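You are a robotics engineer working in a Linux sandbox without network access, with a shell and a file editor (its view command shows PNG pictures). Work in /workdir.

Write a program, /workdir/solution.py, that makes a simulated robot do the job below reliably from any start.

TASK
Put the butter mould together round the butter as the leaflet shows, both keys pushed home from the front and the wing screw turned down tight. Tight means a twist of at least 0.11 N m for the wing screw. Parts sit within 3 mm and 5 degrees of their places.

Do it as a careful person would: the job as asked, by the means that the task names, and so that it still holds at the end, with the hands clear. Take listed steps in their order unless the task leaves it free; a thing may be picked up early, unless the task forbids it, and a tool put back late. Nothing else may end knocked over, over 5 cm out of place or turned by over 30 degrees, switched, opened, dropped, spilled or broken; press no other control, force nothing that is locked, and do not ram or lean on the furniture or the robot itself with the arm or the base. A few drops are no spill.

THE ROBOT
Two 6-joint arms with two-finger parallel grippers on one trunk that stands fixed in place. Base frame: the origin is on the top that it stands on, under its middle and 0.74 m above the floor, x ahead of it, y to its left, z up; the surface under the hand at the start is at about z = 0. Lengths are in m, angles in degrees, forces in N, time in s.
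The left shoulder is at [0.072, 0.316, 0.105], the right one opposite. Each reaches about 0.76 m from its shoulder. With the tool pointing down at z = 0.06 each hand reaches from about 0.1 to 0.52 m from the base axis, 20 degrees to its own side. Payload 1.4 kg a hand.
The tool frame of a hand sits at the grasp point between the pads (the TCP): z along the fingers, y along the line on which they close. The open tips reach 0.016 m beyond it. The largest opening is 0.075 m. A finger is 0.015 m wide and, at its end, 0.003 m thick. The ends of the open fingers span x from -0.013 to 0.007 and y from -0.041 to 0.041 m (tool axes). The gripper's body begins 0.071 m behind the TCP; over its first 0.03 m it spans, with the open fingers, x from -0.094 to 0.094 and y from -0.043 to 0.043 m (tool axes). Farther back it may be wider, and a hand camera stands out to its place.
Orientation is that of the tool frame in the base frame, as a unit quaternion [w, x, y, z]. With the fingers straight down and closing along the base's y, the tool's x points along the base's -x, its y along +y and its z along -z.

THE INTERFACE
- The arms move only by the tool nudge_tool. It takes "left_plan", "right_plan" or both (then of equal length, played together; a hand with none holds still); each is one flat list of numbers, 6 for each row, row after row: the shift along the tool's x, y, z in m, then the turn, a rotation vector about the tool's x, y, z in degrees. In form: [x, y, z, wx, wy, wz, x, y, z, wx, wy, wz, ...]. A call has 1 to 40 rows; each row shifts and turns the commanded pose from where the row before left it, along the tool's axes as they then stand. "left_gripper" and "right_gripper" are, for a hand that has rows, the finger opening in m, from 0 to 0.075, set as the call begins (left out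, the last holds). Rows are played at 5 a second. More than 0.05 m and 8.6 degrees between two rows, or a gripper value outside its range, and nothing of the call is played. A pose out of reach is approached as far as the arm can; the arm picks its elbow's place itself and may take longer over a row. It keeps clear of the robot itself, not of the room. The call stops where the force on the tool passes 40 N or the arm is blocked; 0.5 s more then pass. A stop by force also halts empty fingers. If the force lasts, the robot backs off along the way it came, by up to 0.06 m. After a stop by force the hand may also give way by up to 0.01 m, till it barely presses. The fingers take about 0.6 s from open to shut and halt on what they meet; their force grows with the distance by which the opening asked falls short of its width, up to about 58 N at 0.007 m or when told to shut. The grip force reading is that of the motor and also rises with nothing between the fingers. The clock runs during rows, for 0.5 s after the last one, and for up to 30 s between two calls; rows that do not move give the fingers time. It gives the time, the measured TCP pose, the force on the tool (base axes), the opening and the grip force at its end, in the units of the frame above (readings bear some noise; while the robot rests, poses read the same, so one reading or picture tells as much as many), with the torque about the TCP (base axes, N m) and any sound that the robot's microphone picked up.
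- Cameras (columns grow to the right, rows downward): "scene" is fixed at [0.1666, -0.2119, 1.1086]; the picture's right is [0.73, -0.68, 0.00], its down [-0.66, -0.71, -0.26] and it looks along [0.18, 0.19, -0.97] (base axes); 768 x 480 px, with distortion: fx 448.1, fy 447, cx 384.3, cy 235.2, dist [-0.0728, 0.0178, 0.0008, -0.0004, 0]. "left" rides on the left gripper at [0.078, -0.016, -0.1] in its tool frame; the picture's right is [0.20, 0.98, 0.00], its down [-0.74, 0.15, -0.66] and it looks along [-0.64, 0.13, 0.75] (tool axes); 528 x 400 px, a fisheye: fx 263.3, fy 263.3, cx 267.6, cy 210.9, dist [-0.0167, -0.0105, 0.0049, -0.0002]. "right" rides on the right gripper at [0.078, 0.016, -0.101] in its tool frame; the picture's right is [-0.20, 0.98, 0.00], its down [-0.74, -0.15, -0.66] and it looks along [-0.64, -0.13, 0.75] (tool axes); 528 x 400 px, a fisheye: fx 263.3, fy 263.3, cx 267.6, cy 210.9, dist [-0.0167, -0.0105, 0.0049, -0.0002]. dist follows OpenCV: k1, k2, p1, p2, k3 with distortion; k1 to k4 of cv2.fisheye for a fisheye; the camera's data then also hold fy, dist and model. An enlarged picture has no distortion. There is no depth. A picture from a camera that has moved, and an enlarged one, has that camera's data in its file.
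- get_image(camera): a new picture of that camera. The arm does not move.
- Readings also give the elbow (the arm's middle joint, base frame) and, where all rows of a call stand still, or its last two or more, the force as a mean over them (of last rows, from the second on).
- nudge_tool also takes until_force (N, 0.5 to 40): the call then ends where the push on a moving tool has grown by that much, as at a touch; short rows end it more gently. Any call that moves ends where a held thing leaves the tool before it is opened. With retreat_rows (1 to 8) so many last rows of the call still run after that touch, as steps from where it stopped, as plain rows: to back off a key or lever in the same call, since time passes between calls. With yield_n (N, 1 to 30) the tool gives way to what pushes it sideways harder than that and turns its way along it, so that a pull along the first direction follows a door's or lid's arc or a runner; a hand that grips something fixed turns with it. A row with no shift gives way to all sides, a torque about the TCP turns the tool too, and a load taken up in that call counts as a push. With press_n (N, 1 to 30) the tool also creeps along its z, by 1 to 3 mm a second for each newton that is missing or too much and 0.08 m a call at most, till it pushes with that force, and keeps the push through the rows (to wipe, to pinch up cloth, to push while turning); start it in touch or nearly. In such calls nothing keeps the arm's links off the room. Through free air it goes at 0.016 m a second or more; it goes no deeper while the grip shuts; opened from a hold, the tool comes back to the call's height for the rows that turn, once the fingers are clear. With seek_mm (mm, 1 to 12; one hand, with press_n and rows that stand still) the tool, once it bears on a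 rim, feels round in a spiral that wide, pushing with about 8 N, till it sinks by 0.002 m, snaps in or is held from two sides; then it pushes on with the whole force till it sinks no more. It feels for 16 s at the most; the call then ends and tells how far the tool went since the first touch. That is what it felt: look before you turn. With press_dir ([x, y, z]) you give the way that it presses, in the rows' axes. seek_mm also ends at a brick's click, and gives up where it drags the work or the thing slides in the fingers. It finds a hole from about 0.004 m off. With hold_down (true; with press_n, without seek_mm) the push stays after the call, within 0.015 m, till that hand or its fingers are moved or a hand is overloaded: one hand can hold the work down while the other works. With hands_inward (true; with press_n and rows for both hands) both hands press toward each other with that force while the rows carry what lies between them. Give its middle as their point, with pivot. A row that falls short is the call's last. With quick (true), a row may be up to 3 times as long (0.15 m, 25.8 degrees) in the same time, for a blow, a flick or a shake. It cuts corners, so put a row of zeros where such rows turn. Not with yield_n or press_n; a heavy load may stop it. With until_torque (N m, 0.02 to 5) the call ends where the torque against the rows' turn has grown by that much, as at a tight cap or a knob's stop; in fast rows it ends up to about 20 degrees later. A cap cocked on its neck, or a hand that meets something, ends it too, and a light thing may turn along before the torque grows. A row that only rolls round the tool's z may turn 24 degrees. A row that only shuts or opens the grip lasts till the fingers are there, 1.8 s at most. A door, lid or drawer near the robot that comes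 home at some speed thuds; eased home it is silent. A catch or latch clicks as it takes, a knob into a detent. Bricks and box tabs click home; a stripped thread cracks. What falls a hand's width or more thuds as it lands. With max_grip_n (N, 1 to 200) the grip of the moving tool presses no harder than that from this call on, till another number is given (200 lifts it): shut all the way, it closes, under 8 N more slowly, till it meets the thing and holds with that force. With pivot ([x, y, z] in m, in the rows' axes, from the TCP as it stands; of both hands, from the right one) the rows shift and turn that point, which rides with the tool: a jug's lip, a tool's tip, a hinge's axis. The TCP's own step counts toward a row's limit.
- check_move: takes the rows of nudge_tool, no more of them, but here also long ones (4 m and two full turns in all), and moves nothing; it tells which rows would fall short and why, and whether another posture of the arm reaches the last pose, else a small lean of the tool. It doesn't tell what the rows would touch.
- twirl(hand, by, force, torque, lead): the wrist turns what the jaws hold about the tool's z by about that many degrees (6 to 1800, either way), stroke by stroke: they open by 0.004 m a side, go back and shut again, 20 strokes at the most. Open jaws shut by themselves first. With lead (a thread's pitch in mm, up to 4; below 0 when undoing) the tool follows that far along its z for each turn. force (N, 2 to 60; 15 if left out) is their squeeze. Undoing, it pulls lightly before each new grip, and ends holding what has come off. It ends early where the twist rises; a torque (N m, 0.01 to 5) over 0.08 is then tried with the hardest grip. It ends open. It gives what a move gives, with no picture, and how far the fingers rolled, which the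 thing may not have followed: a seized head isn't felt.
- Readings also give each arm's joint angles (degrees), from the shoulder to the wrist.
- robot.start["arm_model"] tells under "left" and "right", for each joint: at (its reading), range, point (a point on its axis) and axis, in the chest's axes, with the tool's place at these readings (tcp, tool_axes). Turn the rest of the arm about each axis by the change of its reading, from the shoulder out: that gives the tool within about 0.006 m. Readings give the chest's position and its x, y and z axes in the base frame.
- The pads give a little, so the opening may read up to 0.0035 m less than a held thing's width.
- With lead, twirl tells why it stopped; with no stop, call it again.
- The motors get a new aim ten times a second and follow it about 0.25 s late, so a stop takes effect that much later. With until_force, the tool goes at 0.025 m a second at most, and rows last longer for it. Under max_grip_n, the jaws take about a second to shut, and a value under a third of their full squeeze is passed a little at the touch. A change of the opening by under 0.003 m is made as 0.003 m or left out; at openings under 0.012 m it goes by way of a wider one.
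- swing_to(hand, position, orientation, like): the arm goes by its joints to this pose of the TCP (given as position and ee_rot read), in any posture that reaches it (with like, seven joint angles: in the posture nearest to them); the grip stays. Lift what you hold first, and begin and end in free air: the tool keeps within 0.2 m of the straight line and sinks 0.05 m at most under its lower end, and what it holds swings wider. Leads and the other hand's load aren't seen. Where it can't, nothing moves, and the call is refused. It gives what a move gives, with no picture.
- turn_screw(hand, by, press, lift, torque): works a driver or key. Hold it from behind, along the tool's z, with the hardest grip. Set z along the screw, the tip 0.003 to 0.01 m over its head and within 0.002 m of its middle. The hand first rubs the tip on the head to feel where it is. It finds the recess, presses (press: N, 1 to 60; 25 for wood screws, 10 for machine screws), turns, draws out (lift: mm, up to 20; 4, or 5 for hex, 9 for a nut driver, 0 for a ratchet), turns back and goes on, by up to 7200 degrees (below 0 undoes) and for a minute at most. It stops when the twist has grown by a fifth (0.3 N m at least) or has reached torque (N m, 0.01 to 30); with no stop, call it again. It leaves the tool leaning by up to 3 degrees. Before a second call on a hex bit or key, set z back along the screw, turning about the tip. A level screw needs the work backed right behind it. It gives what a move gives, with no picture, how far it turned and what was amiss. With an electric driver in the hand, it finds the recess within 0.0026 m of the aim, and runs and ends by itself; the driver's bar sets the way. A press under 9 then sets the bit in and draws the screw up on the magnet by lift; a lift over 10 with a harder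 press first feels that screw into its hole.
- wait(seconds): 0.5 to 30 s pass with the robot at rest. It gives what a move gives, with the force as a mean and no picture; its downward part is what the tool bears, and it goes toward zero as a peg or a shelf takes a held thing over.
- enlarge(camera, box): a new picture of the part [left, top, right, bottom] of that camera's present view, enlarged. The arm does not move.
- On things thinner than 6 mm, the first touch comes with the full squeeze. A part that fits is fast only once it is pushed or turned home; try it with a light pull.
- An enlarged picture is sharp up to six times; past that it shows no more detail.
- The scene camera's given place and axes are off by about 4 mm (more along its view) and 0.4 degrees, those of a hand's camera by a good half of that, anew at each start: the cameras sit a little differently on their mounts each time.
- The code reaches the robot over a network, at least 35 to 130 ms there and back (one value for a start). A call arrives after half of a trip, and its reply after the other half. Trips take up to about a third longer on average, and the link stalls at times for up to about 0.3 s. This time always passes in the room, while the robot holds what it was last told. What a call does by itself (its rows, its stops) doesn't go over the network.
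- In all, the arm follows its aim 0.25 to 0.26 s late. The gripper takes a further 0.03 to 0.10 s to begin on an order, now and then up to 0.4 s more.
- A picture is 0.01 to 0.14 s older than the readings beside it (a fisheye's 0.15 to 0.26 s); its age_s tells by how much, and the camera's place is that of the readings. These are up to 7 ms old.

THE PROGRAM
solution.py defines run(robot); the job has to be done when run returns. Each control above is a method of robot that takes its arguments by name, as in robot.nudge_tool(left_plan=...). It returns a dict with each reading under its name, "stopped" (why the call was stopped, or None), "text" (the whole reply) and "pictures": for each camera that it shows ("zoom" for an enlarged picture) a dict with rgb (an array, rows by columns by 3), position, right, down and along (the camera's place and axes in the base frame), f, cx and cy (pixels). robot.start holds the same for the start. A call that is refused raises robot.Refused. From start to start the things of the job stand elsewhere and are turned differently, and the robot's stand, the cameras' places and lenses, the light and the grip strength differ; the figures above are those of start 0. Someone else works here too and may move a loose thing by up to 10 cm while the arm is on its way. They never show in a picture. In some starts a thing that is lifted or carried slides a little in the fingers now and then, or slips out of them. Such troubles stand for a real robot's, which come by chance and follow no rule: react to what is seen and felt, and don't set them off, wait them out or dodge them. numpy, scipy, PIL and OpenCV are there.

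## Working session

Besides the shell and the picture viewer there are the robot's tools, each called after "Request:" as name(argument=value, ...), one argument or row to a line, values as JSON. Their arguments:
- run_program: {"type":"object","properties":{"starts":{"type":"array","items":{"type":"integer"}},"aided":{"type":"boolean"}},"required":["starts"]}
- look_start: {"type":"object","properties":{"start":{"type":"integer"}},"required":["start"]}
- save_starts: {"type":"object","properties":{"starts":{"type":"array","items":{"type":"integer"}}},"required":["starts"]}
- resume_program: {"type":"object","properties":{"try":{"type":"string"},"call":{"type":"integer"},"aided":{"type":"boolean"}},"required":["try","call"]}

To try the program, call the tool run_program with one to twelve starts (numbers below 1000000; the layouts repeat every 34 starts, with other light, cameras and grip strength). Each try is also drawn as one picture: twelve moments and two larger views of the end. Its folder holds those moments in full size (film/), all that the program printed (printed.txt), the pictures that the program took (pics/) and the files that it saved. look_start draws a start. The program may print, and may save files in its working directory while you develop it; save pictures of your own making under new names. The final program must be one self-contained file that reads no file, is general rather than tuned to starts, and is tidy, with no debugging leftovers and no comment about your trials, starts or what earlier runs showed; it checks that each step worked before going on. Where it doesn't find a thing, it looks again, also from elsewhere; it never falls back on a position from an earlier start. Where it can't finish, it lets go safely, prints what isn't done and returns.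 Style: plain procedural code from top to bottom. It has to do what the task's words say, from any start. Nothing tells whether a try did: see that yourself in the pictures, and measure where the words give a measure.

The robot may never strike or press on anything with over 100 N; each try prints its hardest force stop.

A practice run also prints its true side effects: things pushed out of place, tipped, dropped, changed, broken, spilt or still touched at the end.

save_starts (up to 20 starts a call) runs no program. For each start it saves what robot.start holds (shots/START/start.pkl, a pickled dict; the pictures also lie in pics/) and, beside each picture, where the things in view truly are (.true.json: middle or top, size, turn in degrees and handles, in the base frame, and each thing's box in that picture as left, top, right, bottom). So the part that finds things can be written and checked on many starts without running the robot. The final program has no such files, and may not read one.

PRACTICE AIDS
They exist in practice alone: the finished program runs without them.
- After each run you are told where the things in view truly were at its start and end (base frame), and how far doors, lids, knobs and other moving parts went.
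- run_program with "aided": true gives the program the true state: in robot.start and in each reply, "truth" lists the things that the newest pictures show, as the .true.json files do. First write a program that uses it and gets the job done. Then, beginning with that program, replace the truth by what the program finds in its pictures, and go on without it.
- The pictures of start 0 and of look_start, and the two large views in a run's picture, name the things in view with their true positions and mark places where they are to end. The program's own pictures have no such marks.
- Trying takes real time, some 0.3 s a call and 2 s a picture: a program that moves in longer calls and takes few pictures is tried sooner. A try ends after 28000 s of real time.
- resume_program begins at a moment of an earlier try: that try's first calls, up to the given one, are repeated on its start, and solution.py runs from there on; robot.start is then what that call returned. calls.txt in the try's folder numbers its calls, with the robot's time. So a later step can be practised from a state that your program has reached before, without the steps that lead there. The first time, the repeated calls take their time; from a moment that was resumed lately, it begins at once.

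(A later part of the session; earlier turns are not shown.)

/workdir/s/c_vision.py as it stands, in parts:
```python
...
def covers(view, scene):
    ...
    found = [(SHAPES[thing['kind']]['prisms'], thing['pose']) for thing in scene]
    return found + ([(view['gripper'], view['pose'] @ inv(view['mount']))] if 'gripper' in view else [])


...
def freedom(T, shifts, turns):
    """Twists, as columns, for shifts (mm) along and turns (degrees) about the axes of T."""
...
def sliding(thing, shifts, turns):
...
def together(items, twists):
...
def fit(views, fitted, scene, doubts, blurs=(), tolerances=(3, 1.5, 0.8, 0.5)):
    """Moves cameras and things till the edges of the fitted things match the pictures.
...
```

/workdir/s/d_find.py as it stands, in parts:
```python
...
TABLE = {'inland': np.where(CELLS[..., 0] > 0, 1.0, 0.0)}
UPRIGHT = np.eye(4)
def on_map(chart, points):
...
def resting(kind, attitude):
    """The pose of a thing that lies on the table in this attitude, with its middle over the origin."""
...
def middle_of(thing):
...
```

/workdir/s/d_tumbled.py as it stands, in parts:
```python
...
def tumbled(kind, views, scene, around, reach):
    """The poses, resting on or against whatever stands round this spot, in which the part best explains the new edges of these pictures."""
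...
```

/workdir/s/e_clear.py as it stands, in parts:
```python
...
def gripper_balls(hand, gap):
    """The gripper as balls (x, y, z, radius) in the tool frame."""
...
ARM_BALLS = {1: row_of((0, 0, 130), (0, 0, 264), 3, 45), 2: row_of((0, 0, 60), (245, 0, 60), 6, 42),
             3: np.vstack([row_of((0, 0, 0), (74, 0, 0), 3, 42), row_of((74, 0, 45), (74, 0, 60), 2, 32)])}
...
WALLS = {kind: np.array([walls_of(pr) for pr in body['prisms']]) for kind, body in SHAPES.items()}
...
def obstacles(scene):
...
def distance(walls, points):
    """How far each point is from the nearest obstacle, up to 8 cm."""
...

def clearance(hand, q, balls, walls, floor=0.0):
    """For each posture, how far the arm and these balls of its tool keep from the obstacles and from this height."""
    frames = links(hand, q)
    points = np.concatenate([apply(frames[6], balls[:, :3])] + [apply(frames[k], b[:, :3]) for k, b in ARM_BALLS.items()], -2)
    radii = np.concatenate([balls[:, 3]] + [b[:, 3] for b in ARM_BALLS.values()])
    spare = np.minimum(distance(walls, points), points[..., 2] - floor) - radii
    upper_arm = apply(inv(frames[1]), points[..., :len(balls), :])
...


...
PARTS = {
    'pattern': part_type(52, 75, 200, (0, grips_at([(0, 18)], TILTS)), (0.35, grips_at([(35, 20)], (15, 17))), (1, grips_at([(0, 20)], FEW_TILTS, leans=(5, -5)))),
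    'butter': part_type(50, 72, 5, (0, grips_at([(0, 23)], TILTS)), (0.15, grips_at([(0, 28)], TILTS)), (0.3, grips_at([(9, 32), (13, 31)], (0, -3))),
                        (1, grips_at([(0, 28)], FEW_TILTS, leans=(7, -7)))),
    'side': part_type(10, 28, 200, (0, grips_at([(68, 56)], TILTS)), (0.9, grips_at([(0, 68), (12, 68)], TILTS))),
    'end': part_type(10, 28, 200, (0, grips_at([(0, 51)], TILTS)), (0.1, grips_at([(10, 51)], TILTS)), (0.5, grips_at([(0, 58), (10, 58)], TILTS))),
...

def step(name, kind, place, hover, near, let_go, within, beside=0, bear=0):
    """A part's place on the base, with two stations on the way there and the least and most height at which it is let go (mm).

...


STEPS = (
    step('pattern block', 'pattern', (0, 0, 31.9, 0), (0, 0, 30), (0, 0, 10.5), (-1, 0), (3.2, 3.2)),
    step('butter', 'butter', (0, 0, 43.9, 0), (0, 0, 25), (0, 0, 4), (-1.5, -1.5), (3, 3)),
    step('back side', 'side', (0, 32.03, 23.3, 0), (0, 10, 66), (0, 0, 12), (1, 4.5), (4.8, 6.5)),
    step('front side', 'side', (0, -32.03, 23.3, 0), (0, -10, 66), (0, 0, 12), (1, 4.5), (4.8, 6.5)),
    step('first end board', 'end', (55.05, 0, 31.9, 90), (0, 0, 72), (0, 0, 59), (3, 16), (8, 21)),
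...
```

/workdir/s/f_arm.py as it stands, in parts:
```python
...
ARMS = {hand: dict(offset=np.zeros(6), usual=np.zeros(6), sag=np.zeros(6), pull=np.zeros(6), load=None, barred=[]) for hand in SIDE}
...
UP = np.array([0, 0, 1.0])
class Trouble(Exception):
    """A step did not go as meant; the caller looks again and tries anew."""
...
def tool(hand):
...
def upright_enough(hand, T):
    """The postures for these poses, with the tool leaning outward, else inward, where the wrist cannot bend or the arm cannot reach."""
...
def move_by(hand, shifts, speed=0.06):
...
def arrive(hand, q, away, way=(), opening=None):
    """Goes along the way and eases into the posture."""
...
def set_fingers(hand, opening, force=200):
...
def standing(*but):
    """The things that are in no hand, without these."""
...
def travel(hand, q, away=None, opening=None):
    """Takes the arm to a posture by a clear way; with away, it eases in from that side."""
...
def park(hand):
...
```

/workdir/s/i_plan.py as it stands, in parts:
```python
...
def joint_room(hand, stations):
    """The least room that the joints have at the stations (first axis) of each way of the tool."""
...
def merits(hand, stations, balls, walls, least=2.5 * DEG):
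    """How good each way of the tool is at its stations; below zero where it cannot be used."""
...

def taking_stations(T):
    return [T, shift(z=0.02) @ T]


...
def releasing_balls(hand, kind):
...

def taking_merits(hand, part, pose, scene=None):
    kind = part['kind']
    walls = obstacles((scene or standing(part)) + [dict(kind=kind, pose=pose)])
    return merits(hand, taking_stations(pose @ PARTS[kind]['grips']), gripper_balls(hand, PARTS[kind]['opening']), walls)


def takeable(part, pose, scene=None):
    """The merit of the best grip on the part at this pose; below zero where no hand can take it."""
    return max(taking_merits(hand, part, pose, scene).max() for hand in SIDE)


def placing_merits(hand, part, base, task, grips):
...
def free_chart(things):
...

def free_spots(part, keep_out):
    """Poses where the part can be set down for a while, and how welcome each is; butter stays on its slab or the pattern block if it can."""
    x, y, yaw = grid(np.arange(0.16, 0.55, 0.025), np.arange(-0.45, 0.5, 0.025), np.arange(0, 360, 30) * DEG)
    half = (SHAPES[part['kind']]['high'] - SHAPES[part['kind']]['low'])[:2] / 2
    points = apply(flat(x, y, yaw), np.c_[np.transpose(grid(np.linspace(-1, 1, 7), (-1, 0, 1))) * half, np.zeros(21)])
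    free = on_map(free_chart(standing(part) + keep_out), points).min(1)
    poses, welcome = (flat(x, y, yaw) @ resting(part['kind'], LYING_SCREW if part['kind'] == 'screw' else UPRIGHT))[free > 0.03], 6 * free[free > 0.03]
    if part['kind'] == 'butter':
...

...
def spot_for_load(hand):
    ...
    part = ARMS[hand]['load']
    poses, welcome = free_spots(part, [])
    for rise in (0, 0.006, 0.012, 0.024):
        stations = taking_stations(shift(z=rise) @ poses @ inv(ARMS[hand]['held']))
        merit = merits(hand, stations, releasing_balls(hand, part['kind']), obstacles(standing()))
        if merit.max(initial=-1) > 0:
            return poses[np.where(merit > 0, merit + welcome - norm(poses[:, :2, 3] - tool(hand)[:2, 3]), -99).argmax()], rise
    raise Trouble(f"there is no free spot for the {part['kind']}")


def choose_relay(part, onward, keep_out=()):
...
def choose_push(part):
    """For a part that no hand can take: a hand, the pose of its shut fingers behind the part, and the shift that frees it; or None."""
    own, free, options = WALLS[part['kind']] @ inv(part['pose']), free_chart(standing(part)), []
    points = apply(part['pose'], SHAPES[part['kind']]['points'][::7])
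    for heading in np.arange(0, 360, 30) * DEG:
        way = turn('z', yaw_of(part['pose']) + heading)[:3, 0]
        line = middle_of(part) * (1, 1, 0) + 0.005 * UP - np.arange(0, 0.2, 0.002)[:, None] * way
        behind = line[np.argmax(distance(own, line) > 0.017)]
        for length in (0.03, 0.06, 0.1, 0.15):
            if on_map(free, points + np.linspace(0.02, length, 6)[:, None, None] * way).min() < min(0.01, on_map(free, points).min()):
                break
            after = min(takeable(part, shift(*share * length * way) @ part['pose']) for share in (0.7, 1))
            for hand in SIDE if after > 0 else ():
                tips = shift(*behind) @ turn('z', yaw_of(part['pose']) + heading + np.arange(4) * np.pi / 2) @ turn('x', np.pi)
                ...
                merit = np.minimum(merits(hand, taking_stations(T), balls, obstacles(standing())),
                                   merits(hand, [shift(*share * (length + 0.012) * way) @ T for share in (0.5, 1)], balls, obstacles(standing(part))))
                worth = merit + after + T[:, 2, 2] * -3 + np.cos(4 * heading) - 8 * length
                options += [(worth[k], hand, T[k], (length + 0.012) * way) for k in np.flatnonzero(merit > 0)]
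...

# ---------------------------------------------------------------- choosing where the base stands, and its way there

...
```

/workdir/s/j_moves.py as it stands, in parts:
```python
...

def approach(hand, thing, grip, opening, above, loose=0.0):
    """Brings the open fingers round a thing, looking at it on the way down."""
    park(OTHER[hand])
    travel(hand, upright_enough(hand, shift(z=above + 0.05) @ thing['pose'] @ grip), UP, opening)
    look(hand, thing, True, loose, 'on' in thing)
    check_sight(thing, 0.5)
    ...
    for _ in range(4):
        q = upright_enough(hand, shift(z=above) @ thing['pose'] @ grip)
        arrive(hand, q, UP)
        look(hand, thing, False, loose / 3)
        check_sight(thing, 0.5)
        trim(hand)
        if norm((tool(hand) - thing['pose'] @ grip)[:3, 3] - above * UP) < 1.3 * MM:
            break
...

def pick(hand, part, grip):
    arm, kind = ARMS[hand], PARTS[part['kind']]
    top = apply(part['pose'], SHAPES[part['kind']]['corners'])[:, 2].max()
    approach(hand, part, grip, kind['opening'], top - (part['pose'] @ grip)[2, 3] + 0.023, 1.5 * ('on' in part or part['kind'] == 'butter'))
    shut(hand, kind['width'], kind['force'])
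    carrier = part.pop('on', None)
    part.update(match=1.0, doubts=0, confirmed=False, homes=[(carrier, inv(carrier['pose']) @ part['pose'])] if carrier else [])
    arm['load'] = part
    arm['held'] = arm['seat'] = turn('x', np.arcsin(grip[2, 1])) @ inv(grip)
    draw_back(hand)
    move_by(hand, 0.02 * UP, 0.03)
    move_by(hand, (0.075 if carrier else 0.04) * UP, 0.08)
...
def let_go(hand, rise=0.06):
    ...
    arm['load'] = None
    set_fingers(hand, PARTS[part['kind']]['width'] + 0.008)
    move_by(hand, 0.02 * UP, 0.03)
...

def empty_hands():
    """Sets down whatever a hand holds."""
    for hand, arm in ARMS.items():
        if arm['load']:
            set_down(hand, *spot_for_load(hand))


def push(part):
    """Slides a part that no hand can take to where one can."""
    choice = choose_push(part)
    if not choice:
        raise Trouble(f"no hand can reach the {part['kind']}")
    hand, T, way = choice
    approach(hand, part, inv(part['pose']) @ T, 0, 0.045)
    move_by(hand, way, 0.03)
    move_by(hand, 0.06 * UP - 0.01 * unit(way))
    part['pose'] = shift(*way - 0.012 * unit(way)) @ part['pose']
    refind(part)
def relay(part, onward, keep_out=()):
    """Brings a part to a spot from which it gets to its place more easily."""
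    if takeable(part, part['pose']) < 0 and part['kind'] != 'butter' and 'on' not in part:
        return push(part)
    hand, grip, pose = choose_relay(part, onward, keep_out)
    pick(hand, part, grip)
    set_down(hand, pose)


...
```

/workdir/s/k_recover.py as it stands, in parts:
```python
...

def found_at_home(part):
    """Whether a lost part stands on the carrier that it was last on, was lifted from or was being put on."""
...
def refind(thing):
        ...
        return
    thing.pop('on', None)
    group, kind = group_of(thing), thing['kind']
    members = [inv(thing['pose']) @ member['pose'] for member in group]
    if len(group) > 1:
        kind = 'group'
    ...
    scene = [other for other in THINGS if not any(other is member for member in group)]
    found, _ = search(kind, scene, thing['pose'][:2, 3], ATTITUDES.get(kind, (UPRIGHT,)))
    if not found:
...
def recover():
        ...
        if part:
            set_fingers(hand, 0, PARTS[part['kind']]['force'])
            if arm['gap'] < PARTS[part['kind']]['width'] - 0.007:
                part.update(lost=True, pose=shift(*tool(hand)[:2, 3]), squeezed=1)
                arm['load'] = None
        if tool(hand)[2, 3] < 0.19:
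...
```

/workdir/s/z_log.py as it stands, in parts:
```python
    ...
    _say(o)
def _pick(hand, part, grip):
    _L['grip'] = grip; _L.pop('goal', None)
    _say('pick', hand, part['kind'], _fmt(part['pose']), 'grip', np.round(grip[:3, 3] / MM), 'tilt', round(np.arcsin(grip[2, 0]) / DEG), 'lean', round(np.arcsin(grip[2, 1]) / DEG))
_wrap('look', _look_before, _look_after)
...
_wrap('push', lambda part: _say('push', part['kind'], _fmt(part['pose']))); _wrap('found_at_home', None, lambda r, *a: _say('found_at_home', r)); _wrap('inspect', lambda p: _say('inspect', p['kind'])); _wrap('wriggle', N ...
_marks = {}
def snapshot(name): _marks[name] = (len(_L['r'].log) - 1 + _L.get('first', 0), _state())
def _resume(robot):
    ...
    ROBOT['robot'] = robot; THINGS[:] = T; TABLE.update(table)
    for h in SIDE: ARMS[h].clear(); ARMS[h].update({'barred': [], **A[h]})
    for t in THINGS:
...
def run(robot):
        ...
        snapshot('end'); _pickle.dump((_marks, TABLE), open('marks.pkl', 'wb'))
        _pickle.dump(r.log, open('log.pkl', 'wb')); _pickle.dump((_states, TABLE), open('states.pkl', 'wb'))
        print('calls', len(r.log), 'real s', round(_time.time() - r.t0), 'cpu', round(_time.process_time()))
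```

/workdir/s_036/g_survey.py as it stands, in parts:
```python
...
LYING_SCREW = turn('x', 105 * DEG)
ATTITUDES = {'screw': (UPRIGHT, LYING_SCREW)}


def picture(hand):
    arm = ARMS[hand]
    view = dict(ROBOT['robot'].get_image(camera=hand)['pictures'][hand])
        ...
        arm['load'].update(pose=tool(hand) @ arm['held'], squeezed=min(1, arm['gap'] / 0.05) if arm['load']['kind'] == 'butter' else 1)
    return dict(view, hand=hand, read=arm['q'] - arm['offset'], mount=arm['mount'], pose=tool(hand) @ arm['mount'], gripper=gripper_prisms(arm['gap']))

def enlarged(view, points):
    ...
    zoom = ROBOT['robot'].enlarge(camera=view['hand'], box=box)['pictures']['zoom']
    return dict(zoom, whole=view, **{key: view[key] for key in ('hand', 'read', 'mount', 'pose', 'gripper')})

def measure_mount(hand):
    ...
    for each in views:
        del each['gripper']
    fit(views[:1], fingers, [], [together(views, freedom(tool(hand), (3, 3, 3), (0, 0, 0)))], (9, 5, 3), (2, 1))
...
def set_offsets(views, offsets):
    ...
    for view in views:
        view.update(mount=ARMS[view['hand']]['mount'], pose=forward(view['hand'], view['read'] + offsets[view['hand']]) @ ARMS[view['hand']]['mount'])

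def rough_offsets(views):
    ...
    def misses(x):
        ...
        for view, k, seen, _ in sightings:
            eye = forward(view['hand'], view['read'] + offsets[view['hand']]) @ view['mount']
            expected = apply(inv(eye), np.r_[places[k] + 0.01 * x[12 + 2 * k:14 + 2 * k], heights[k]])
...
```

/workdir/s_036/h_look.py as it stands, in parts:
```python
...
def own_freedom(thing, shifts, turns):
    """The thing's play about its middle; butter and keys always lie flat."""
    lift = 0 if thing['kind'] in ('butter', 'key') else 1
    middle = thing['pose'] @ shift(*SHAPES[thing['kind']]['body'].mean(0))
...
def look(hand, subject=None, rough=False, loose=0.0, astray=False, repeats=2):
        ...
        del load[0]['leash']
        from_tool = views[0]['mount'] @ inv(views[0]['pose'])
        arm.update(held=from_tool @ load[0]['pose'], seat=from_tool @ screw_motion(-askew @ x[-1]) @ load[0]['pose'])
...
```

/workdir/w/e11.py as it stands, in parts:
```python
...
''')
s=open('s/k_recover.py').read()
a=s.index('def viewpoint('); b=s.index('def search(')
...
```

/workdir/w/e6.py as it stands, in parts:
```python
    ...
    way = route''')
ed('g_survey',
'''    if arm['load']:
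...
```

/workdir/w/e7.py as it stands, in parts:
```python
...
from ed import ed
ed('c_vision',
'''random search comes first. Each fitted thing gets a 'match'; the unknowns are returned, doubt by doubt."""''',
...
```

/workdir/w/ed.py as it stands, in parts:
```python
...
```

View /workdir/w/a.png

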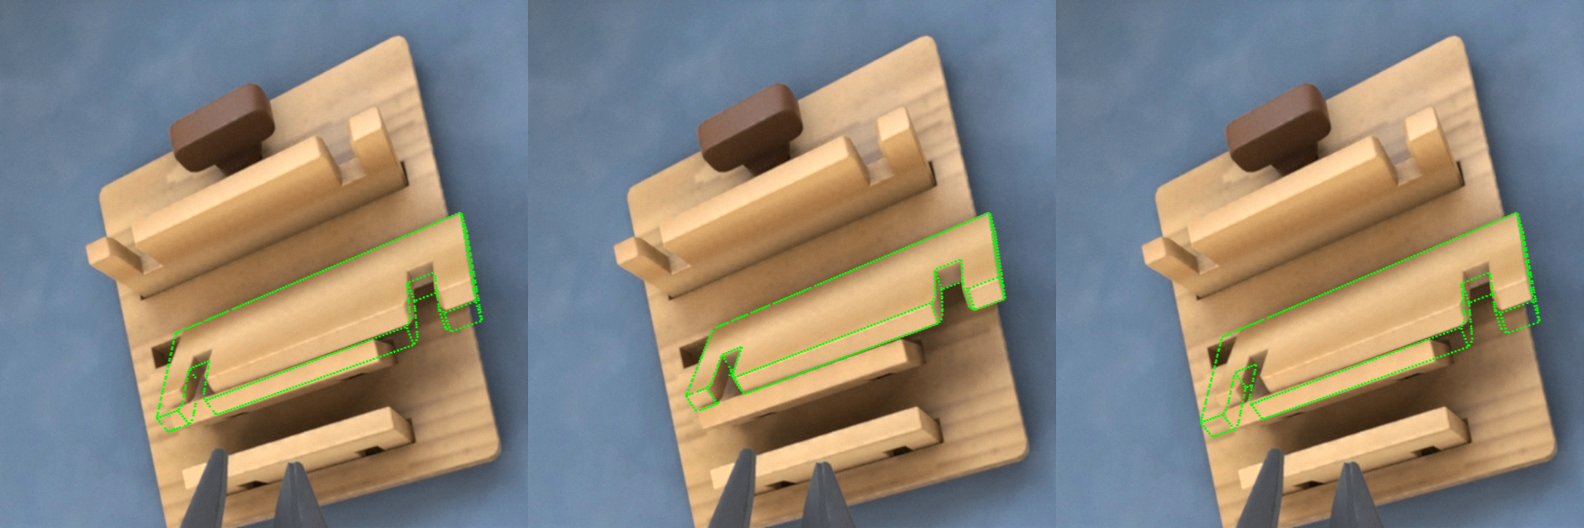

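```bash
cd /workdir && cat > /tmp/e4.py <<'EOF'
import sys; sys.path.insert(0,'w')
from ed import ed
ed('e_clear',
'''def clearance(hand, q, balls, walls, floor=0.0):
    """For each posture, how far the arm and these balls of its tool keep from the obstacles and from this height."""
    frames = links(hand, q)
    points = np.concatenate([apply(frames[6], balls[:, :3])] + [apply(frames[k], b[:, :3]) for k, b in ARM_BALLS.items()], -2)
    radii = np.concatenate([balls[:, 3]] + [b[:, 3] for b in ARM_BALLS.values()])
''','''def arm_balls(frames, balls):
    """The middles and radii of these balls of the tool and of those of the arm."""
    points = np.concatenate([apply(frames[6], balls[:, :3])] + [apply(frames[k], b[:, :3]) for k, b in ARM_BALLS.items()], -2)
    return points, np.concatenate([balls[:, 3]] + [b[:, 3] for b in ARM_BALLS.values()])


def gap_between(points, radii, others, their_radii):
    return (norm(points[..., None, :] - others) - radii[:, None] - their_radii).min((-1, -2))


def clearance(hand, q, balls, walls, floor=0.0):
    """For each posture, how far the arm and these balls of its tool keep from the obstacles and from this height."""
    frames = links(hand, q)
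    points, radii = arm_balls(frames, balls)
''',
'''def step(name, kind,''','''def grips_round(width, across, xs, ys, zs):
    """Grips from all sides, shallow and deep, round each of these points of a part; they close along one of its axes."""
    x, y, z, roll, flip, depth = grid(xs, ys, zs, np.arange(0, 360, 15) * DEG, (0, np.pi), (3.5, 10))
    axis = dict(x=turn('z', np.pi / 2), y=np.eye(4), z=turn('x', np.pi / 2))[across]
    grips = shift(x * MM, y * MM, z * MM) @ axis @ turn('y', roll) @ turn('z', flip) @ shift(z=(depth - 16) * MM)
    return dict(width=width * MM, opening=min(width + 20, 75) * MM, force=200, grips=grips, awkward=0.5 * (depth < 5))


SPARE_GRIPS = {  # for a part that has fallen; the other hand then takes it over
    'pattern': (grips_round(52, 'y', (-36, 36), [0], [6]), grips_round(12, 'z', (-38, 38), (-16, 16), [6])),
    'butter': (),
    'side': (grips_round(64, 'z', (-35, 0, 35), [0], [32]), grips_round(10, 'y', (-67, -35, 35, 67), [0], (9, 30, 55))),
    'end': (grips_round(56, 'z', (-45, -17, 17, 45), [0], [28]), grips_round(10, 'y', (-45, 0, 45), [0], (9, 46))),
    'press': (grips_round(52, 'y', (-35, 35), [0], [5]), grips_round(10, 'z', (-38, 38), (-16, 16), [5])),
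    'bar': (grips_round(54, 'y', (-60, 60), [0], [8]), grips_round(16, 'z', (-60, 60), (-17, 17), [8])),
    'key': (grips_round(6.9, 'x', [0], (9, 14), [4.5]), grips_round(9, 'z', [0], (9, 14), [4.5])),
    'screw': (grips_round(15.2, 'x', [0], [0], [9]), grips_round(15.2, 'y', [0], [0], [9])),
}


def step(name, kind,''')
ed('c_vision',
"""    return found + ([(view['gripper'], view['pose'] @ inv(view['mount']))] if 'gripper' in view else [])""",
"""    return found + [(prisms, view['pose'] @ T) for prisms, T in view['grippers']]""")
ed('g_survey',
"""    return dict(view, hand=hand, read=arm['q'] - arm['offset'], mount=arm['mount'], pose=tool(hand) @ arm['mount'], gripper=gripper_prisms(arm['gap']))""",
"""    pose = tool(hand) @ arm['mount']
    grippers = [(gripper_prisms(ARMS[each]['gap']), inv(pose) @ tool(each)) for each in SIDE if each == hand or ARMS[each]['load']]
    return dict(view, hand=hand, read=arm['q'] - arm['offset'], pose=pose, grippers=grippers)""",
"for key in ('hand', 'read', 'mount', 'pose', 'gripper')}","for key in ('hand', 'pose', 'grippers')}",
"""        del each['gripper']""","""        each['grippers'] = []""",
"""        view.update(mount=ARMS[view['hand']]['mount'], pose=forward(view['hand'], view['read'] + offsets[view['hand']]) @ ARMS[view['hand']]['mount'])""",
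"""        view['pose'] = forward(view['hand'], view['read'] + offsets[view['hand']]) @ ARMS[view['hand']]['mount']""",
"offsets[view['hand']]) @ view['mount']","offsets[view['hand']]) @ ARMS[view['hand']]['mount']")
ed('h_look',"from_tool = views[0]['mount'] @ inv(views[0]['pose'])","from_tool = arm['mount'] @ inv(views[0]['pose'])",
'''    """The thing's play about its middle; butter and keys always lie flat."""
    lift = 0 if thing['kind'] in ('butter', 'key') else 1''','''    """The thing's play about its middle; butter and keys that lie flat stay so."""
    lift = 0 if thing['kind'] in ('butter', 'key') and thing['pose'][2, 2] > 0.9999 else 1''')
ed('i_plan',
'''def taking_stations(T):
    return [T, shift(z=0.02) @ T]
''','''def way_out(T):
    """The way in which open fingers leave what they are round: straight up, or back along themselves if they close aslant."""
    return np.where(np.abs(T[..., 2:3, 1]) < 0.22, UP, -T[..., :3, 2])


def taking_stations(T):
    away = way_out(T)
    return [T, shift(*np.moveaxis(away * np.where(away[..., 2:] == 1, 0.02, 0.05), -1, 0)) @ T]
''',
'''def taking_merits(hand, part, pose, scene=None):
    kind = part['kind']
    walls = obstacles((scene or standing(part)) + [dict(kind=kind, pose=pose)])
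    return merits(hand, taking_stations(pose @ PARTS[kind]['grips']), gripper_balls(hand, PARTS[kind]['opening']), walls)


def takeable(part, pose, scene=None):
    """The merit of the best grip on the part at this pose; below zero where no hand can take it."""
    return max(taking_merits(hand, part, pose, scene).max() for hand in SIDE)
''','''def taking_merits(hand, part, pose, scene=None, spare=None):
    kind, walls = spare or PARTS[part['kind']], obstacles((scene or standing(part)) + [dict(kind=part['kind'], pose=pose)])
    return merits(hand, taking_stations(pose @ kind['grips']), gripper_balls(hand, kind['opening']), walls)


def spare_grips(part):
    return SPARE_GRIPS[part['kind']] if 'on' in part or part['pose'][2, 2] < 0.99 else ()


def takeable(part, pose, scene=None, spares=()):
    """The merit of the best grip on the part at this pose; below zero where no hand can take it."""
    return max(taking_merits(hand, part, pose, scene, spare).max() for hand in SIDE for spare in (None, *spares))
''',
'''    own, free, options = WALLS[part['kind']] @ inv(part['pose']), free_chart(standing(part)), []
    points = apply(part['pose'], SHAPES[part['kind']]['points'][::7])
''','''    own, others, options = WALLS[part['kind']] @ inv(part['pose']), obstacles(standing(part)), []
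    points = apply(part['pose'], SHAPES[part['kind']]['points'][::7])
    foot = points[points[:, 2] < points[:, 2].min() + 0.013]
''',
"""        line = middle_of(part) * (1, 1, 0) + 0.005 * UP - np.arange(0, 0.2, 0.002)[:, None] * way
""","""        line = np.r_[foot[:, :2].mean(0), foot[:, 2].min() + 0.005] - np.arange(0, 0.2, 0.002)[:, None] * way
""",
"""            if on_map(free, points + np.linspace(0.02, length, 6)[:, None, None] * way).min() < min(0.01, on_map(free, points).min()):
                break
            after = min(takeable(part, shift(*share * length * way) @ part['pose']) for share in (0.7, 1))
""","""            swept = points + np.linspace(0.02, length, 6)[:, None, None] * way
            if distance(others, swept).min() < min(0.01, distance(others, points).min() - 0.0015) or on_map(TABLE['inland'], swept).min() < 0.03:
                break
            after = min(takeable(part, shift(*share * length * way) @ part['pose'], None, spare_grips(part)) for share in (0.7, 1))
""",
"balls, obstacles(standing(part))))\n                worth","balls, others))\n                worth",
'''# ---------------------------------------------------------------- choosing where the base stands''','''def choose_meeting(giver, kind, grip, width, onward):
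    """Where in the air the other hand can take over a part that is held with this grip: worth, the part's pose and that hand's grip."""
    taker, rng, grips = OTHER[giver], np.random.default_rng(0), PARTS[kind]['grips']
    giving, taking = gripper_balls(giver, width + 0.012), gripper_balls(taker, PARTS[kind]['opening'])
    apart = np.min([gap_between(apply(grips @ shift(z=-a), taking[:, :3]), taking[:, 3], apply(grip @ shift(z=-b), giving[:, :3]), giving[:, 3])
                    for a, b in ((0, 0), (0.025, 0), (0, 0.025))], 0)
    poses = shift(*rng.uniform((0.25, -0.12, 0.17), (0.42, 0.12, 0.3), (12000, 3)).T)
    poses[:, :3, :3] = Rotation.from_quat(rng.normal(size=(len(poses), 4))).as_matrix()
    poses = poses[joint_room(giver, [poses @ grip @ shift(z=-back) for back in (0, 0.07)]) > 8 * DEG]
    spare = joint_room(taker, [poses[:, None] @ grips @ shift(z=-back) for back in (0, 0.1)])
    worth = np.minimum(spare / (15 * DEG), 1) + np.minimum(apart / 0.02, 1.5) + 2 * (onward[list(SIDE).index(taker)] > 0) - PARTS[kind]['awkward']
    worth[(spare < 6 * DEG) | (apart < 0.012) | ~PARTS[kind]['final']] = -9
    walls = obstacles(standing())
    for i, k in zip(*np.unravel_index(np.argsort(-worth, None)[:min(200, np.sum(worth > -9))], worth.shape)):
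        q, theirs = joints_for(giver, poses[i] @ grip), joints_for(taker, poses[i] @ grips[k] @ shift(z=np.array((0, -0.1))))
        clear = min(clearance(giver, q, giving, walls, 0.05), clearance(taker, theirs, taking, walls, 0.05).min())
        if clear > 0.03 and gap_between(*arm_balls(links(taker, theirs), taking), *arm_balls(links(giver, q), giving)).min() > 0.012:
            return worth[i, k], poses[i], grips[k]
    return -9, None, None


def choose_spare(part, onward):
    """For a fallen part: a hand, a grip and its kind with which it can be taken and passed to the other hand; or None."""
    options = []
    for hand in SIDE:
        for spare in spare_grips(part):
            merit = taking_merits(hand, part, part['pose'], None, spare)
            worth = merit - spare['awkward'] - 2 * (part['pose'] @ spare['grips'])[:, 2, 2]
            for k in [k for k in np.argsort(-worth) if merit[k] > 0][:10]:
                meeting = choose_meeting(hand, part['kind'], spare['grips'][k], spare['width'], onward)[0]
                options += [(worth[k] + meeting, hand, spare['grips'][k], spare)] * int(meeting > -9)
    return max(options, key=lambda option: option[0])[1:] if options else None


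# ---------------------------------------------------------------- choosing where the base stands''')
ed('j_moves',
'''def approach(hand, thing, grip, opening, above, loose=0.0):
    """Brings the open fingers round a thing, looking at it on the way down."""
    park(OTHER[hand])
    travel(hand, upright_enough(hand, shift(z=above + 0.05) @ thing['pose'] @ grip), UP, opening)
''','''def approach(hand, thing, grip, opening, above, loose=0.0, away=UP):
    """Brings the open fingers round a thing from that side, looking at it on the way."""
    if ARMS[OTHER[hand]]['load'] is not thing:
        park(OTHER[hand])
    travel(hand, upright_enough(hand, shift(*(above + 0.05) * away) @ thing['pose'] @ grip), away, opening)
''',
"""        q = upright_enough(hand, shift(z=above) @ thing['pose'] @ grip)
        arrive(hand, q, UP)
""","""        arrive(hand, upright_enough(hand, shift(*above * away) @ thing['pose'] @ grip), away)
""","- above * UP) < 1.3 * MM","- above * away) < 1.3 * MM",
'''def pick(hand, part, grip):
    arm, kind = ARMS[hand], PARTS[part['kind']]
    top = apply(part['pose'], SHAPES[part['kind']]['corners'])[:, 2].max()
    approach(hand, part, grip, kind['opening'], top - (part['pose'] @ grip)[2, 3] + 0.023, 1.5 * ('on' in part or part['kind'] == 'butter'))
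    shut(hand, kind['width'], kind['force'])
    carrier = part.pop('on', None)
    part.update(match=1.0, doubts=0, confirmed=False, homes=[(carrier, inv(carrier['pose']) @ part['pose'])] if carrier else [])
    arm['load'] = part
    arm['held'] = arm['seat'] = turn('x', np.arcsin(grip[2, 1])) @ inv(grip)
    draw_back(hand)
''','''def grasp(hand, part, grip, kind, away, loose):
    """Comes at the part from that side and shuts the fingers on it; a leaning grip turns it square to the pads."""
    offsets = apply(part['pose'], SHAPES[part['kind']]['points']) - (part['pose'] @ grip)[:3, 3]
    approach(hand, part, grip, kind['opening'], (offsets @ away)[norm(np.cross(offsets, away)) < 0.045].max() + 0.023, loose, away)
    shut(hand, kind['width'], kind['force'])
    held = turn('x', np.arcsin(grip[2, 1] * (abs(grip[2, 1]) < 0.5))) @ inv(grip)
    ARMS[hand].update(load=part, held=held, seat=held, grip=kind)
    part.update(match=1.0, doubts=0, confirmed=False)


def pick(hand, part, grip, spare=None):
    loose = 1.5 * ('on' in part or part['kind'] == 'butter' or part['pose'][2, 2] < 0.99)
    grasp(hand, part, grip, spare or PARTS[part['kind']], way_out(part['pose'] @ grip), loose)
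    carrier = part.pop('on', None)
    part['homes'] = [(carrier, inv(carrier['pose']) @ part['pose'])] if carrier else []
    draw_back(hand)
''',
"    set_fingers(hand, PARTS[part['kind']]['width'] + 0.008)","    set_fingers(hand, arm['grip']['width'] + 0.008)",
'''def empty_hands():''','''def back_off(hand, opening):
    set_fingers(hand, min(opening, 0.075))
    move_by(hand, -0.07 * tool(hand)[:3, 2])


def hand_over(giver, onward):
    """Passes a part that was taken with a spare grip to the other hand, which takes it the right way round."""
    arm, taker, part = ARMS[giver], OTHER[giver], ARMS[giver]['load']
    _, pose, grip = choose_meeting(giver, part['kind'], inv(arm['held']), arm['grip']['width'], onward)
    if grip is None:
        part['doubts'] = 2
        raise Trouble(f"the {taker} hand cannot take over the {part['kind']}")
    park(taker)
    travel(giver, joints_for(giver, load_to(giver, pose)), UP)
    look(giver)
    check_load(giver)
    try:
        grasp(taker, part, grip, PARTS[part['kind']], -(part['pose'] @ grip)[:3, 2], 4.0)
    except Trouble:
        part.pop('lost', None)
        back_off(taker, PARTS[part['kind']]['opening'])
        raise
    arm['load'], part['homes'] = None, []
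    back_off(giver, arm['grip']['width'] + 0.012)
    park(giver)
    look(taker)
    check_load(taker)


def empty_hands():''',
"    approach(hand, part, inv(part['pose']) @ T, 0, 0.045)\n","    approach(hand, part, inv(part['pose']) @ T, 0, 0.045, 1.5 * ('on' in part), way_out(T))\n",
"    move_by(hand, 0.06 * UP - 0.01 * unit(way))\n","    move_by(hand, 0.06 * way_out(T) - 0.01 * unit(way))\n",
'''    """Brings a part to a spot from which it gets to its place more easily."""
    if takeable(part, part['pose']) < 0 and part['kind'] != 'butter' and 'on' not in part:
        return push(part)
    hand, grip, pose = choose_relay(part, onward, keep_out)
    pick(hand, part, grip)
    set_down(hand, pose)
''','''    """Brings a part to a spot, or into a hand, from which it gets to its place more easily."""
    if takeable(part, part['pose']) > 0 or part['kind'] == 'butter':
        hand, grip, pose = choose_relay(part, onward, keep_out)
        pick(hand, part, grip)
        return set_down(hand, pose)
    choice = choose_spare(part, onward)
    if not choice:
        return push(part)
    pick(choice[0], part, *choice[1:])
    hand_over(choice[0], onward)
''',
'''    for hand, arm in ARMS.items():
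        if arm['load'] is part and placing_merits(hand, part, base, task, inv(arm['held'])[None]).max() > 0:
            return hand
    empty_hands()
    for _ in range(6):
        onward = onward_merits(part, base, task)
        if onward.max() < 0:
            base.pop('site', None)
            break
        choice = choose_grip(part, onward)
''','''    for _ in range(8):
        onward = onward_merits(part, base, task)
        if onward.max() < 0:
            base.pop('site', None)
            break
        for hand, arm in ARMS.items():
            if arm['load'] is part and arm['grip'] is not PARTS[part['kind']]:
                hand_over(hand, onward)
        for hand, arm in ARMS.items():
            if arm['load'] is part and placing_merits(hand, part, base, task, inv(arm['held'])[None]).max() > 0:
                return hand
        empty_hands()
        choice = choose_grip(part, onward)
''')
ed('i_plan',
'''def free_spots(part, keep_out):''','''def free_spots(part, keep_out, attitude=None):''',
"""@ resting(part['kind'], LYING_SCREW if part['kind'] == 'screw' else UPRIGHT))[free > 0.03]""","""@ rest)[free > 0.03]""",
"""    half = (SHAPES[part['kind']]['high'] - SHAPES[part['kind']]['low'])[:2] / 2
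""","""    rest = resting(part['kind'], attitude if attitude is not None else LYING_SCREW if part['kind'] == 'screw' else UPRIGHT)
    half = apply(rest, SHAPES[part['kind']]['corners']).max(0)[:2]
""",
"""    poses, welcome = free_spots(part, [])
    for rise in (0, 0.006, 0.012, 0.024):
        stations = taking_stations(shift(z=rise) @ poses @ inv(ARMS[hand]['held']))
        merit = merits(hand, stations, releasing_balls(hand, part['kind']), obstacles(standing()))
        if merit.max(initial=-1) > 0:
            return poses[np.where(merit > 0, merit + welcome - norm(poses[:, :2, 3] - tool(hand)[:2, 3]), -99).argmax()], rise
""","""    for rise in (0, 0.006, 0.012, 0.024):
        for attitude in (None, *FALLEN[part['kind']]):
            poses, welcome = free_spots(part, [], attitude)
            stations = taking_stations(shift(z=rise) @ poses @ inv(ARMS[hand]['held']))
            merit = merits(hand, stations, gripper_balls(hand, ARMS[hand]['gap'] + 0.007), obstacles(standing()))
            if merit.max(initial=-1) > 0:
                return poses[np.where(merit > 0, merit + welcome - norm(poses[:, :2, 3] - tool(hand)[:2, 3]), -99).argmax()], rise
""")
ed('g_survey',"""ATTITUDES = {'screw': (UPRIGHT, LYING_SCREW)}
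""","""ATTITUDES = {'screw': (UPRIGHT, LYING_SCREW)}
FALLEN = {kind: [turn(axis, angle * DEG) for angle in angles] for kind, axis, angles in (
    ('pattern', 'x', [180]), ('butter', 'x', []), ('side', 'x', [90, -90]), ('end', 'x', [90, -90]), ('press', 'x', [118, -118, 180]),
    ('bar', 'x', [180]), ('key', 'y', [90, -90, 180]), ('screw', 'x', [-105]))}
""")
ed('k_recover',
'''def found_at_home(part):''','''def views_round(around, reach, scene):
    """Sharp pictures of the place round a spot from three sides, fitted to the known things there."""
    near = [thing for thing in scene if thing['kind'] != 'leaflet' and distance(WALLS[thing['kind']] @ inv(thing['pose']), around) < 0.07]
    groups = [[member for member in scene if member.get('on', member) is root] for root in scene if any(thing.get('on', thing) is root for thing in near)]
    known, views = [member for group in groups for member in group], []
    for _ in range(3):
        whole = picture(go_to_see(around, views))
        views.append(enlarged(whole, around + reach * np.vstack([np.c_[disc(0.9), np.zeros(24)], 0.4 * UP])))
        if known:
            fit([whole], known, scene, [together([whole, views[-1]], wobble(whole, 2.5))], (9, 5, 3), (2, 1.2))
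    if known:
        fit(views, known, scene, [[(view, wobble(view))] for view in views] + [together(group, sliding(group[0], 2, 1)) for group in groups])
    return views, 0.5 if known else 2.0


def fallen_near(kind, scene, around, reach):
    """The part as it lies near this spot, in whatever attitude; None if it is not there."""
    views, play = views_round(around, reach, scene)
    found = tumbled(kind, views, scene, around, reach + 0.02)
    if kind == 'pattern':
        found += [dict(thing, pose=thing['pose'] @ shift(z=0.012) @ turn('x', np.pi)) for thing in found]
    for thing in found:
        own = [dict(view) for view in views]
        doubts = [[(thing, freedom(shift(*middle_of(thing)), (2, 2, 2), (3, 3, 3)))]] + [[(view, wobble(view, play))] for view in own]
        fit(own, [thing], scene + [thing], doubts, (9, 5, 3), (2, 1.2))
    return max((thing for thing in found if thing['match'] > 0.5 and thing['news'] > 0.03), key=lambda thing: (thing['match'] - 0.45) * thing['edges'], default=None)


def settle(part, scene):
    """Notes what a found part rests on, and takes a slight tilt or height for an error of sight."""
    body, pose, middle = SHAPES[part['kind']], part['pose'], shift(*middle_of(part))
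    if part['kind'] == 'bar' and pose[2, 2] < 0:
        pose = pose @ shift(z=body['high'][2]) @ turn('x', np.pi)
    steepest = np.abs(pose[2, :3]).argmax()
    tilt = np.cross(pose[:3, steepest] * np.sign(pose[2, steepest]), UP)
    if norm(tilt) < 5 * DEG:
        pose = middle @ screw_motion(np.r_[0, 0, 0, tilt]) @ inv(middle) @ pose
    points = apply(pose, body['points'])
    for root in [thing.get('on', thing) for thing in scene if distance(WALLS[thing['kind']] @ inv(thing['pose']), points).min() < 0.005]:
        if root['kind'] in ('base', 'rack'):
            part['on'] = root
    part['pose'] = pose if 'on' in part or points[:, 2].min() > 0.008 else shift(z=-points[:, 2].min()) @ pose


def refind_part(part):
    """Finds a part that has been moved or has fallen, first round the spot where it was last, then all over the table."""
    kind, scene = part['kind'], standing(part)
    found = fallen_near(kind, scene, np.r_[middle_of(part)[:2], 0.025], 0.13)
    for everywhere in (False, True):
        if everywhere:
            found = search(kind, scene, middle_of(part)[:2], (*ATTITUDES.get(kind, (UPRIGHT,)), *FALLEN[kind]))[0]
        closer = found and fallen_near(kind, scene, middle_of(found), norm(SHAPES[kind]['high'] - SHAPES[kind]['low']) / 2 + 0.01)
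        if closer or found and everywhere:
            part.update(pose=(closer or found)['pose'], confirmed=True)
            return settle(part, scene)
    raise Trouble(f'the {kind} cannot be found')


def found_at_home(part):''',
"""    thing.pop('on', None)
    group, kind""","""    thing.pop('on', None)
    if SPARE_GRIPS.get(thing['kind']):
        return refind_part(thing)
    group, kind""",
"found, _ = search(kind, scene, thing['pose'][:2, 3], ATTITUDES.get(kind, (UPRIGHT,)))","found, _ = search(kind, scene, thing['pose'][:2, 3])",
"""            set_fingers(hand, 0, PARTS[part['kind']]['force'])
            if arm['gap'] < PARTS[part['kind']]['width'] - 0.007:
                part.update(lost=True, pose=shift(*tool(hand)[:2, 3]), squeezed=1)
""","""            set_fingers(hand, 0, arm['grip']['force'])
            if arm['gap'] < max(arm['grip']['width'] - 0.007, 0.003):
                part.update(lost=True, pose=level(tool(hand) @ arm['held']), squeezed=1)
""")
ed('z_log',"def _pick(hand, part, grip):","def _pick(hand, part, grip, spare=None):",
"'lean', round(np.arcsin(grip[2, 1]) / DEG))","'lean', round(np.arcsin(grip[2, 1]) / DEG), 'SPARE %.0f' % (spare['width'] / MM) if spare else '', 'up', part['pose'][2, :3])",
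"_marks = {}","""_falls = []
def _fell(r, kind, scene, around, reach):
    _say('  fallen_near', kind, np.round(around / MM), reach, r and (_fmt(r['pose']), r['pose'][2, :3], round(r['match'], 2), r['edges'], round(r['news'], 3)))
def _viewed(r, around, reach, scene):
    _falls.append((len(_L['r'].log), _copy.deepcopy(([{k: v[k] for k in ('rgb', 'f', 'cx', 'cy', 'pose', 'grippers', 'hand')} | dict(whole=dict(rgb=v['whole']['rgb'])) for v in r[0]], r[1], around, reach, scene))))
_wrap('fallen_near', None, _fell); _wrap('views_round', None, _viewed); _wrap('hand_over', lambda giver, *a: _say('hand_over', giver))
_wrap('settle', None, lambda r, part, scene: _say('  settled', _fmt(part['pose']), part['pose'][2, :3], 'on' in part and part['on']['kind']))
_marks = {}""",
"_pickle.dump(r.log, open('log.pkl', 'wb'));","_pickle.dump(_falls, open('falls.pkl', 'wb')); _pickle.dump(r.log, open('log.pkl', 'wb'));",
"ARMS[h].update({'barred': [], **A[h]})","ARMS[h].update({'barred': [], **A[h]}, **(dict(grip=PARTS[A[h]['load']['kind']]) if A[h]['load'] else {}))")
EOF
python3 /tmp/e4.py; ./mk; grep -n "mount'\]" s/*.py w/env.py w/dv.py | grep -v "arm\['mount\|ARMS\[" ; grep -n "STEP" runs/036_start15/trace.txt | head; grep -n "STEP\|TROUBLE" runs/036_start16/trace.txt | head -8
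```

```text
s/g_survey.py:17:    arm['q'] = joints_for(hand, camera_as_read(view) @ inv(arm['given_mount'])) + arm['offset']
5:  38 STEP pattern block
46: 158 STEP butter
72: 233 STEP back side
79: 245 STEP recover
86: 301 STEP recover+
93: 356 STEP recover++
100: 411 STEP recover+++
107: 466 STEP recover++++
114: 521 STEP recover+++++
5:  38 STEP pattern block
21:  79 TROUBLE play the left arm stopped: stopped in row 5 (left hand): the held thing left the tool; the commanded pose is now the measured one
22:  79 STEP recover
26:  88 STEP pattern block+
31:  98 TROUBLE pick the pattern is not where it was
32:  98 STEP recover+
36: 108 STEP pattern block++
41: 118 TROUBLE pick the pattern is not where it was
```

```bash
cd /workdir && python3 - <<'EOF'
import sys; sys.path.insert(0,'w')
from ed import ed
ed('z_log',"    try: finish()","    try:\n        if 'extra' in globals(): extra()\n        else:\n            if _RESUME[1].startswith('recover'): recover()\n            finish()")
EOF
cat > w/x_one.py <<'EOF'
def extra():
    base = of_kind('base')[0]
    if _RESUME[1].startswith('recover'): persist(recover)
    task = next(t for t in STEPS if not done(t))
    persist(do_step, base, task)
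    print('done', task['name'])
EOF
./mk resume 036_start16 recover w/x_one.py
```

```text
call 79
```

Request:
resume_program(
  try="036_start16",
  call=79,
)

```text
start 16: the program ran to its end; ended at 345 s after 153 calls; force stops 0; side effects: none; picture: runs/038_start16/film.png
truly, at the start (base frame, m): mould base middle [0.385, 0.25, 0.078], turned -92.0 degrees; pattern block middle [0.193, -0.026, 0.006], turned -122.0 degrees; block of butter middle [0.454, 0.031, 0.021], turned -61.0 degrees; pressing block middle [0.434, -0.139, 0.017], turned 131.0 degrees; long side middle [0.433, 0.53, 0.037], turned -121.0 degrees; end board middle [0.364, 0.571, 0.033], turned -121.0 degrees; wooden key middle [0.319, -0.073, 0.009], turned -162.0 degrees; long side middle [0.468, 0.51, 0.037], turned -121.0 degrees; end board middle [0.399, 0.551, 0.033], turned -121.0 degrees; wooden key middle [0.316, -0.188, 0.009], turned 34.0 degrees; bridge bar middle [0.197, 0.279, 0.008], turned -98.0 degrees; wing screw middle [0.504, 0.489, 0.032], turned -121.0 degrees; drying block middle [0.435, 0.53, 0.01], turned -121.0 degrees; leaflet middle [0.678, -0.122, 0.133], turned -98.0 degrees; butter slab middle [0.454, 0.031, 0.003], turned -61.0 degrees
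truly, at the end (base frame, m): 
GAVE UP no hand can reach the pattern
calls 154 real s 274 cpu 78
```

```bash
cd /workdir && cut -c1-190 runs/038_start16/trace.txt | head -40; cat > w/falls.py <<'EOF'
# usage: falls.py RUN:K ...  -> overlays of the best fit in the three views of the K-th fallen_near
exec(open('/workdir/w/env.py').read())
ims=[]
for a in sys.argv[1:]:
    run,k,kind=a.split(':'); F=pickle.load(open(f'runs/{run}/falls.pkl','rb')); n,(views,play,around,reach,scene)=F[int(k)]
    views_round=lambda *a:(views,play); f0=fit; seen=[]
    def fit(own,things,*a,**k):
        r=f0(own,things,*a,**k); seen.append((things[0],own)); return r
    t0=time.time(); r=fallen_near(kind,scene,around,reach); fit=f0
    print(a,n,f'{time.time()-t0:.0f}s',' | '.join(f"{t['news']:.2f} {t['match']:.2f} {t['edges']} {t['pose'][2,:3]}" for t,_ in seen))
    t,own=max(seen,key=lambda s:(s[0]['match']-.45)*s[0]['edges']) if seen else (None,views)
    ims+=[overlay(v,[t] if t else [],scene+([t] if t else [])) for v in own]
sheet(ims,'w/a.png',3,400)
EOF
python3 w/falls.py 038_start16:0:pattern 038_start16:1:pattern
```

```text
   0 STEP recover
   1 found_at_home False
  15   fallen_near pattern [204. -23.  25.] 0.13 ('(312.6,-11.9,5.8,-114.8)', array([0., 0., 1.]), np.float64(0.93), 288, np.float64(0.101))
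  33   fallen_near pattern [313. -12.  12.] 0.06579426493825329 ('(415.3,-107.6,28.2,-145.2)', array([-0.23,  0.63, -0.74]), np.float64(0.52), 14, np.float64(0.095))
  33   settled (415.3,-107.6,36.3,-145.2) [-0.23  0.63 -0.74] False
  33 STEP pattern block
  33 pick right pattern (415.3,-107.6,36.3,-145.2) grip [-34.   0.   0.] tilt 15 lean 0 SPARE 52 up [-0.23  0.63 -0.74]
  39   again r 0.25 w0.21
  41   again r 0.32 w0.19
  43   look r pattern m0.26/283 w0.21 shift [ -2.8 -19.4 -14.5]
  43 TROUBLE pick the pattern is not where it was
  43 STEP recover+
  45 found_at_home False
  61   fallen_near pattern [ 419. -114.   25.] 0.13 ('(561.3,-230.9,42.1,81.0)', array([-0.02,  0.68, -0.73]), np.float64(0.74), 255, np.float64(0.137))
  73   fallen_near pattern [ 565. -232.   38.] 0.06579426493825329 ('(550.5,-248.0,69.0,-101.7)', array([ 0.07, -0.65,  0.75]), np.float64(0.76), 1360, np.float64(0.073))
  73   settled (550.5,-248.0,69.0,-101.7) [ 0.07 -0.65  0.75] False
  73 STEP pattern block+
  73 pick right pattern (550.5,-248.0,69.0,-101.7) grip [ 38. -22.   6.] tilt 0 lean 90 SPARE 12 up [ 0.07 -0.65  0.75]
  77   look r pattern m0.87/1295 w0.76 shift [13.4 19.9 -0.8]
  80   again r 0.81 w0.24
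  82   again r 0.88 w0.49
  84   look r pattern m0.88/203 w0.67 shift [ 4.  15.6  8.6]
  87   again r 0.56 w0.36
  89   again r 0.90 w0.42
  91   look r pattern m0.91/841 w0.47 shift [1.  4.  5.8]
  94   again r 0.73 w0.43
  96   again r 0.87 w0.39
  98   look r pattern m0.89/775 w0.40 shift [4.6 0.7 7.4]
 101   again r 0.88 w0.40
 103   again r 0.77 w0.38
 105   look r pattern m0.87/717 w0.35 shift [ 2.9 -0.4  6.3]
 107 TROUBLE shut the right fingers shut to 0 mm on a thing of 12 mm
 107 STEP recover++
 109 STEP pattern block++
 109 pick right pattern (592.2,-241.1,70.1,-97.8) grip [ 38. -28.   6.] tilt 0 lean 90 SPARE 12 up [ 0.08 -0.75  0.66]
 113   again r 0.92 w0.39
 115   again r 0.90 w0.35
 117   look r pattern m0.92/627 w0.38 shift [6.4 7.8 5.8]
 120   again r 0.85 w0.36
 122   again r 0.85 w0.40
038_start16:0:pattern 16 17s 0.11 0.84 290 [-0.1   0.    0.99] | 0.11 0.93 286 [-0.01 -0.03  1.  ] | 0.10 0.85 294 [ 0.11  0.   -0.99] | 0.10 0.93 288 [0. 0. 1.] | 0.11 0.91 288 [-0.01 -0.   -1.  ] | 0.11 0.93 284 [-0.01  0.03 -1.  ] | 0.10 0.88 285 [ 0.1  -0.    0.99] | 0.10 0.93 288 [ 0. -0. -1.]
038_start16:1:pattern 34 10s 0.10 0.51 12 [-0.23 -0.63  0.74] | 0.05 0.23 52 [-0.07 -0.94 -0.34] | 0.04 0.00 0 [0.3  0.83 0.46] | 0.04 0.00 0 [ 0.53 -0.84 -0.06] | 0.04 0.00 0 [0.22 0.93 0.3 ] | 0.04 0.39 10 [-0.4  -0.84  0.36] | 0.10 0.52 14 [-0.23  0.63 -0.74] | 0.05 0.37 26 [-0.06  0.94  0.35] | 0.04 0.00 0 [ 0.3  -0.83 -0.46] | 0.04 0.00 0 [0.53 0.84 0.06] | 0.04 0.00 0 [ 0.22 -0.93 -0.3 ] | 0.04 0.35 11 [-0.4   0.84 -0.36]
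```

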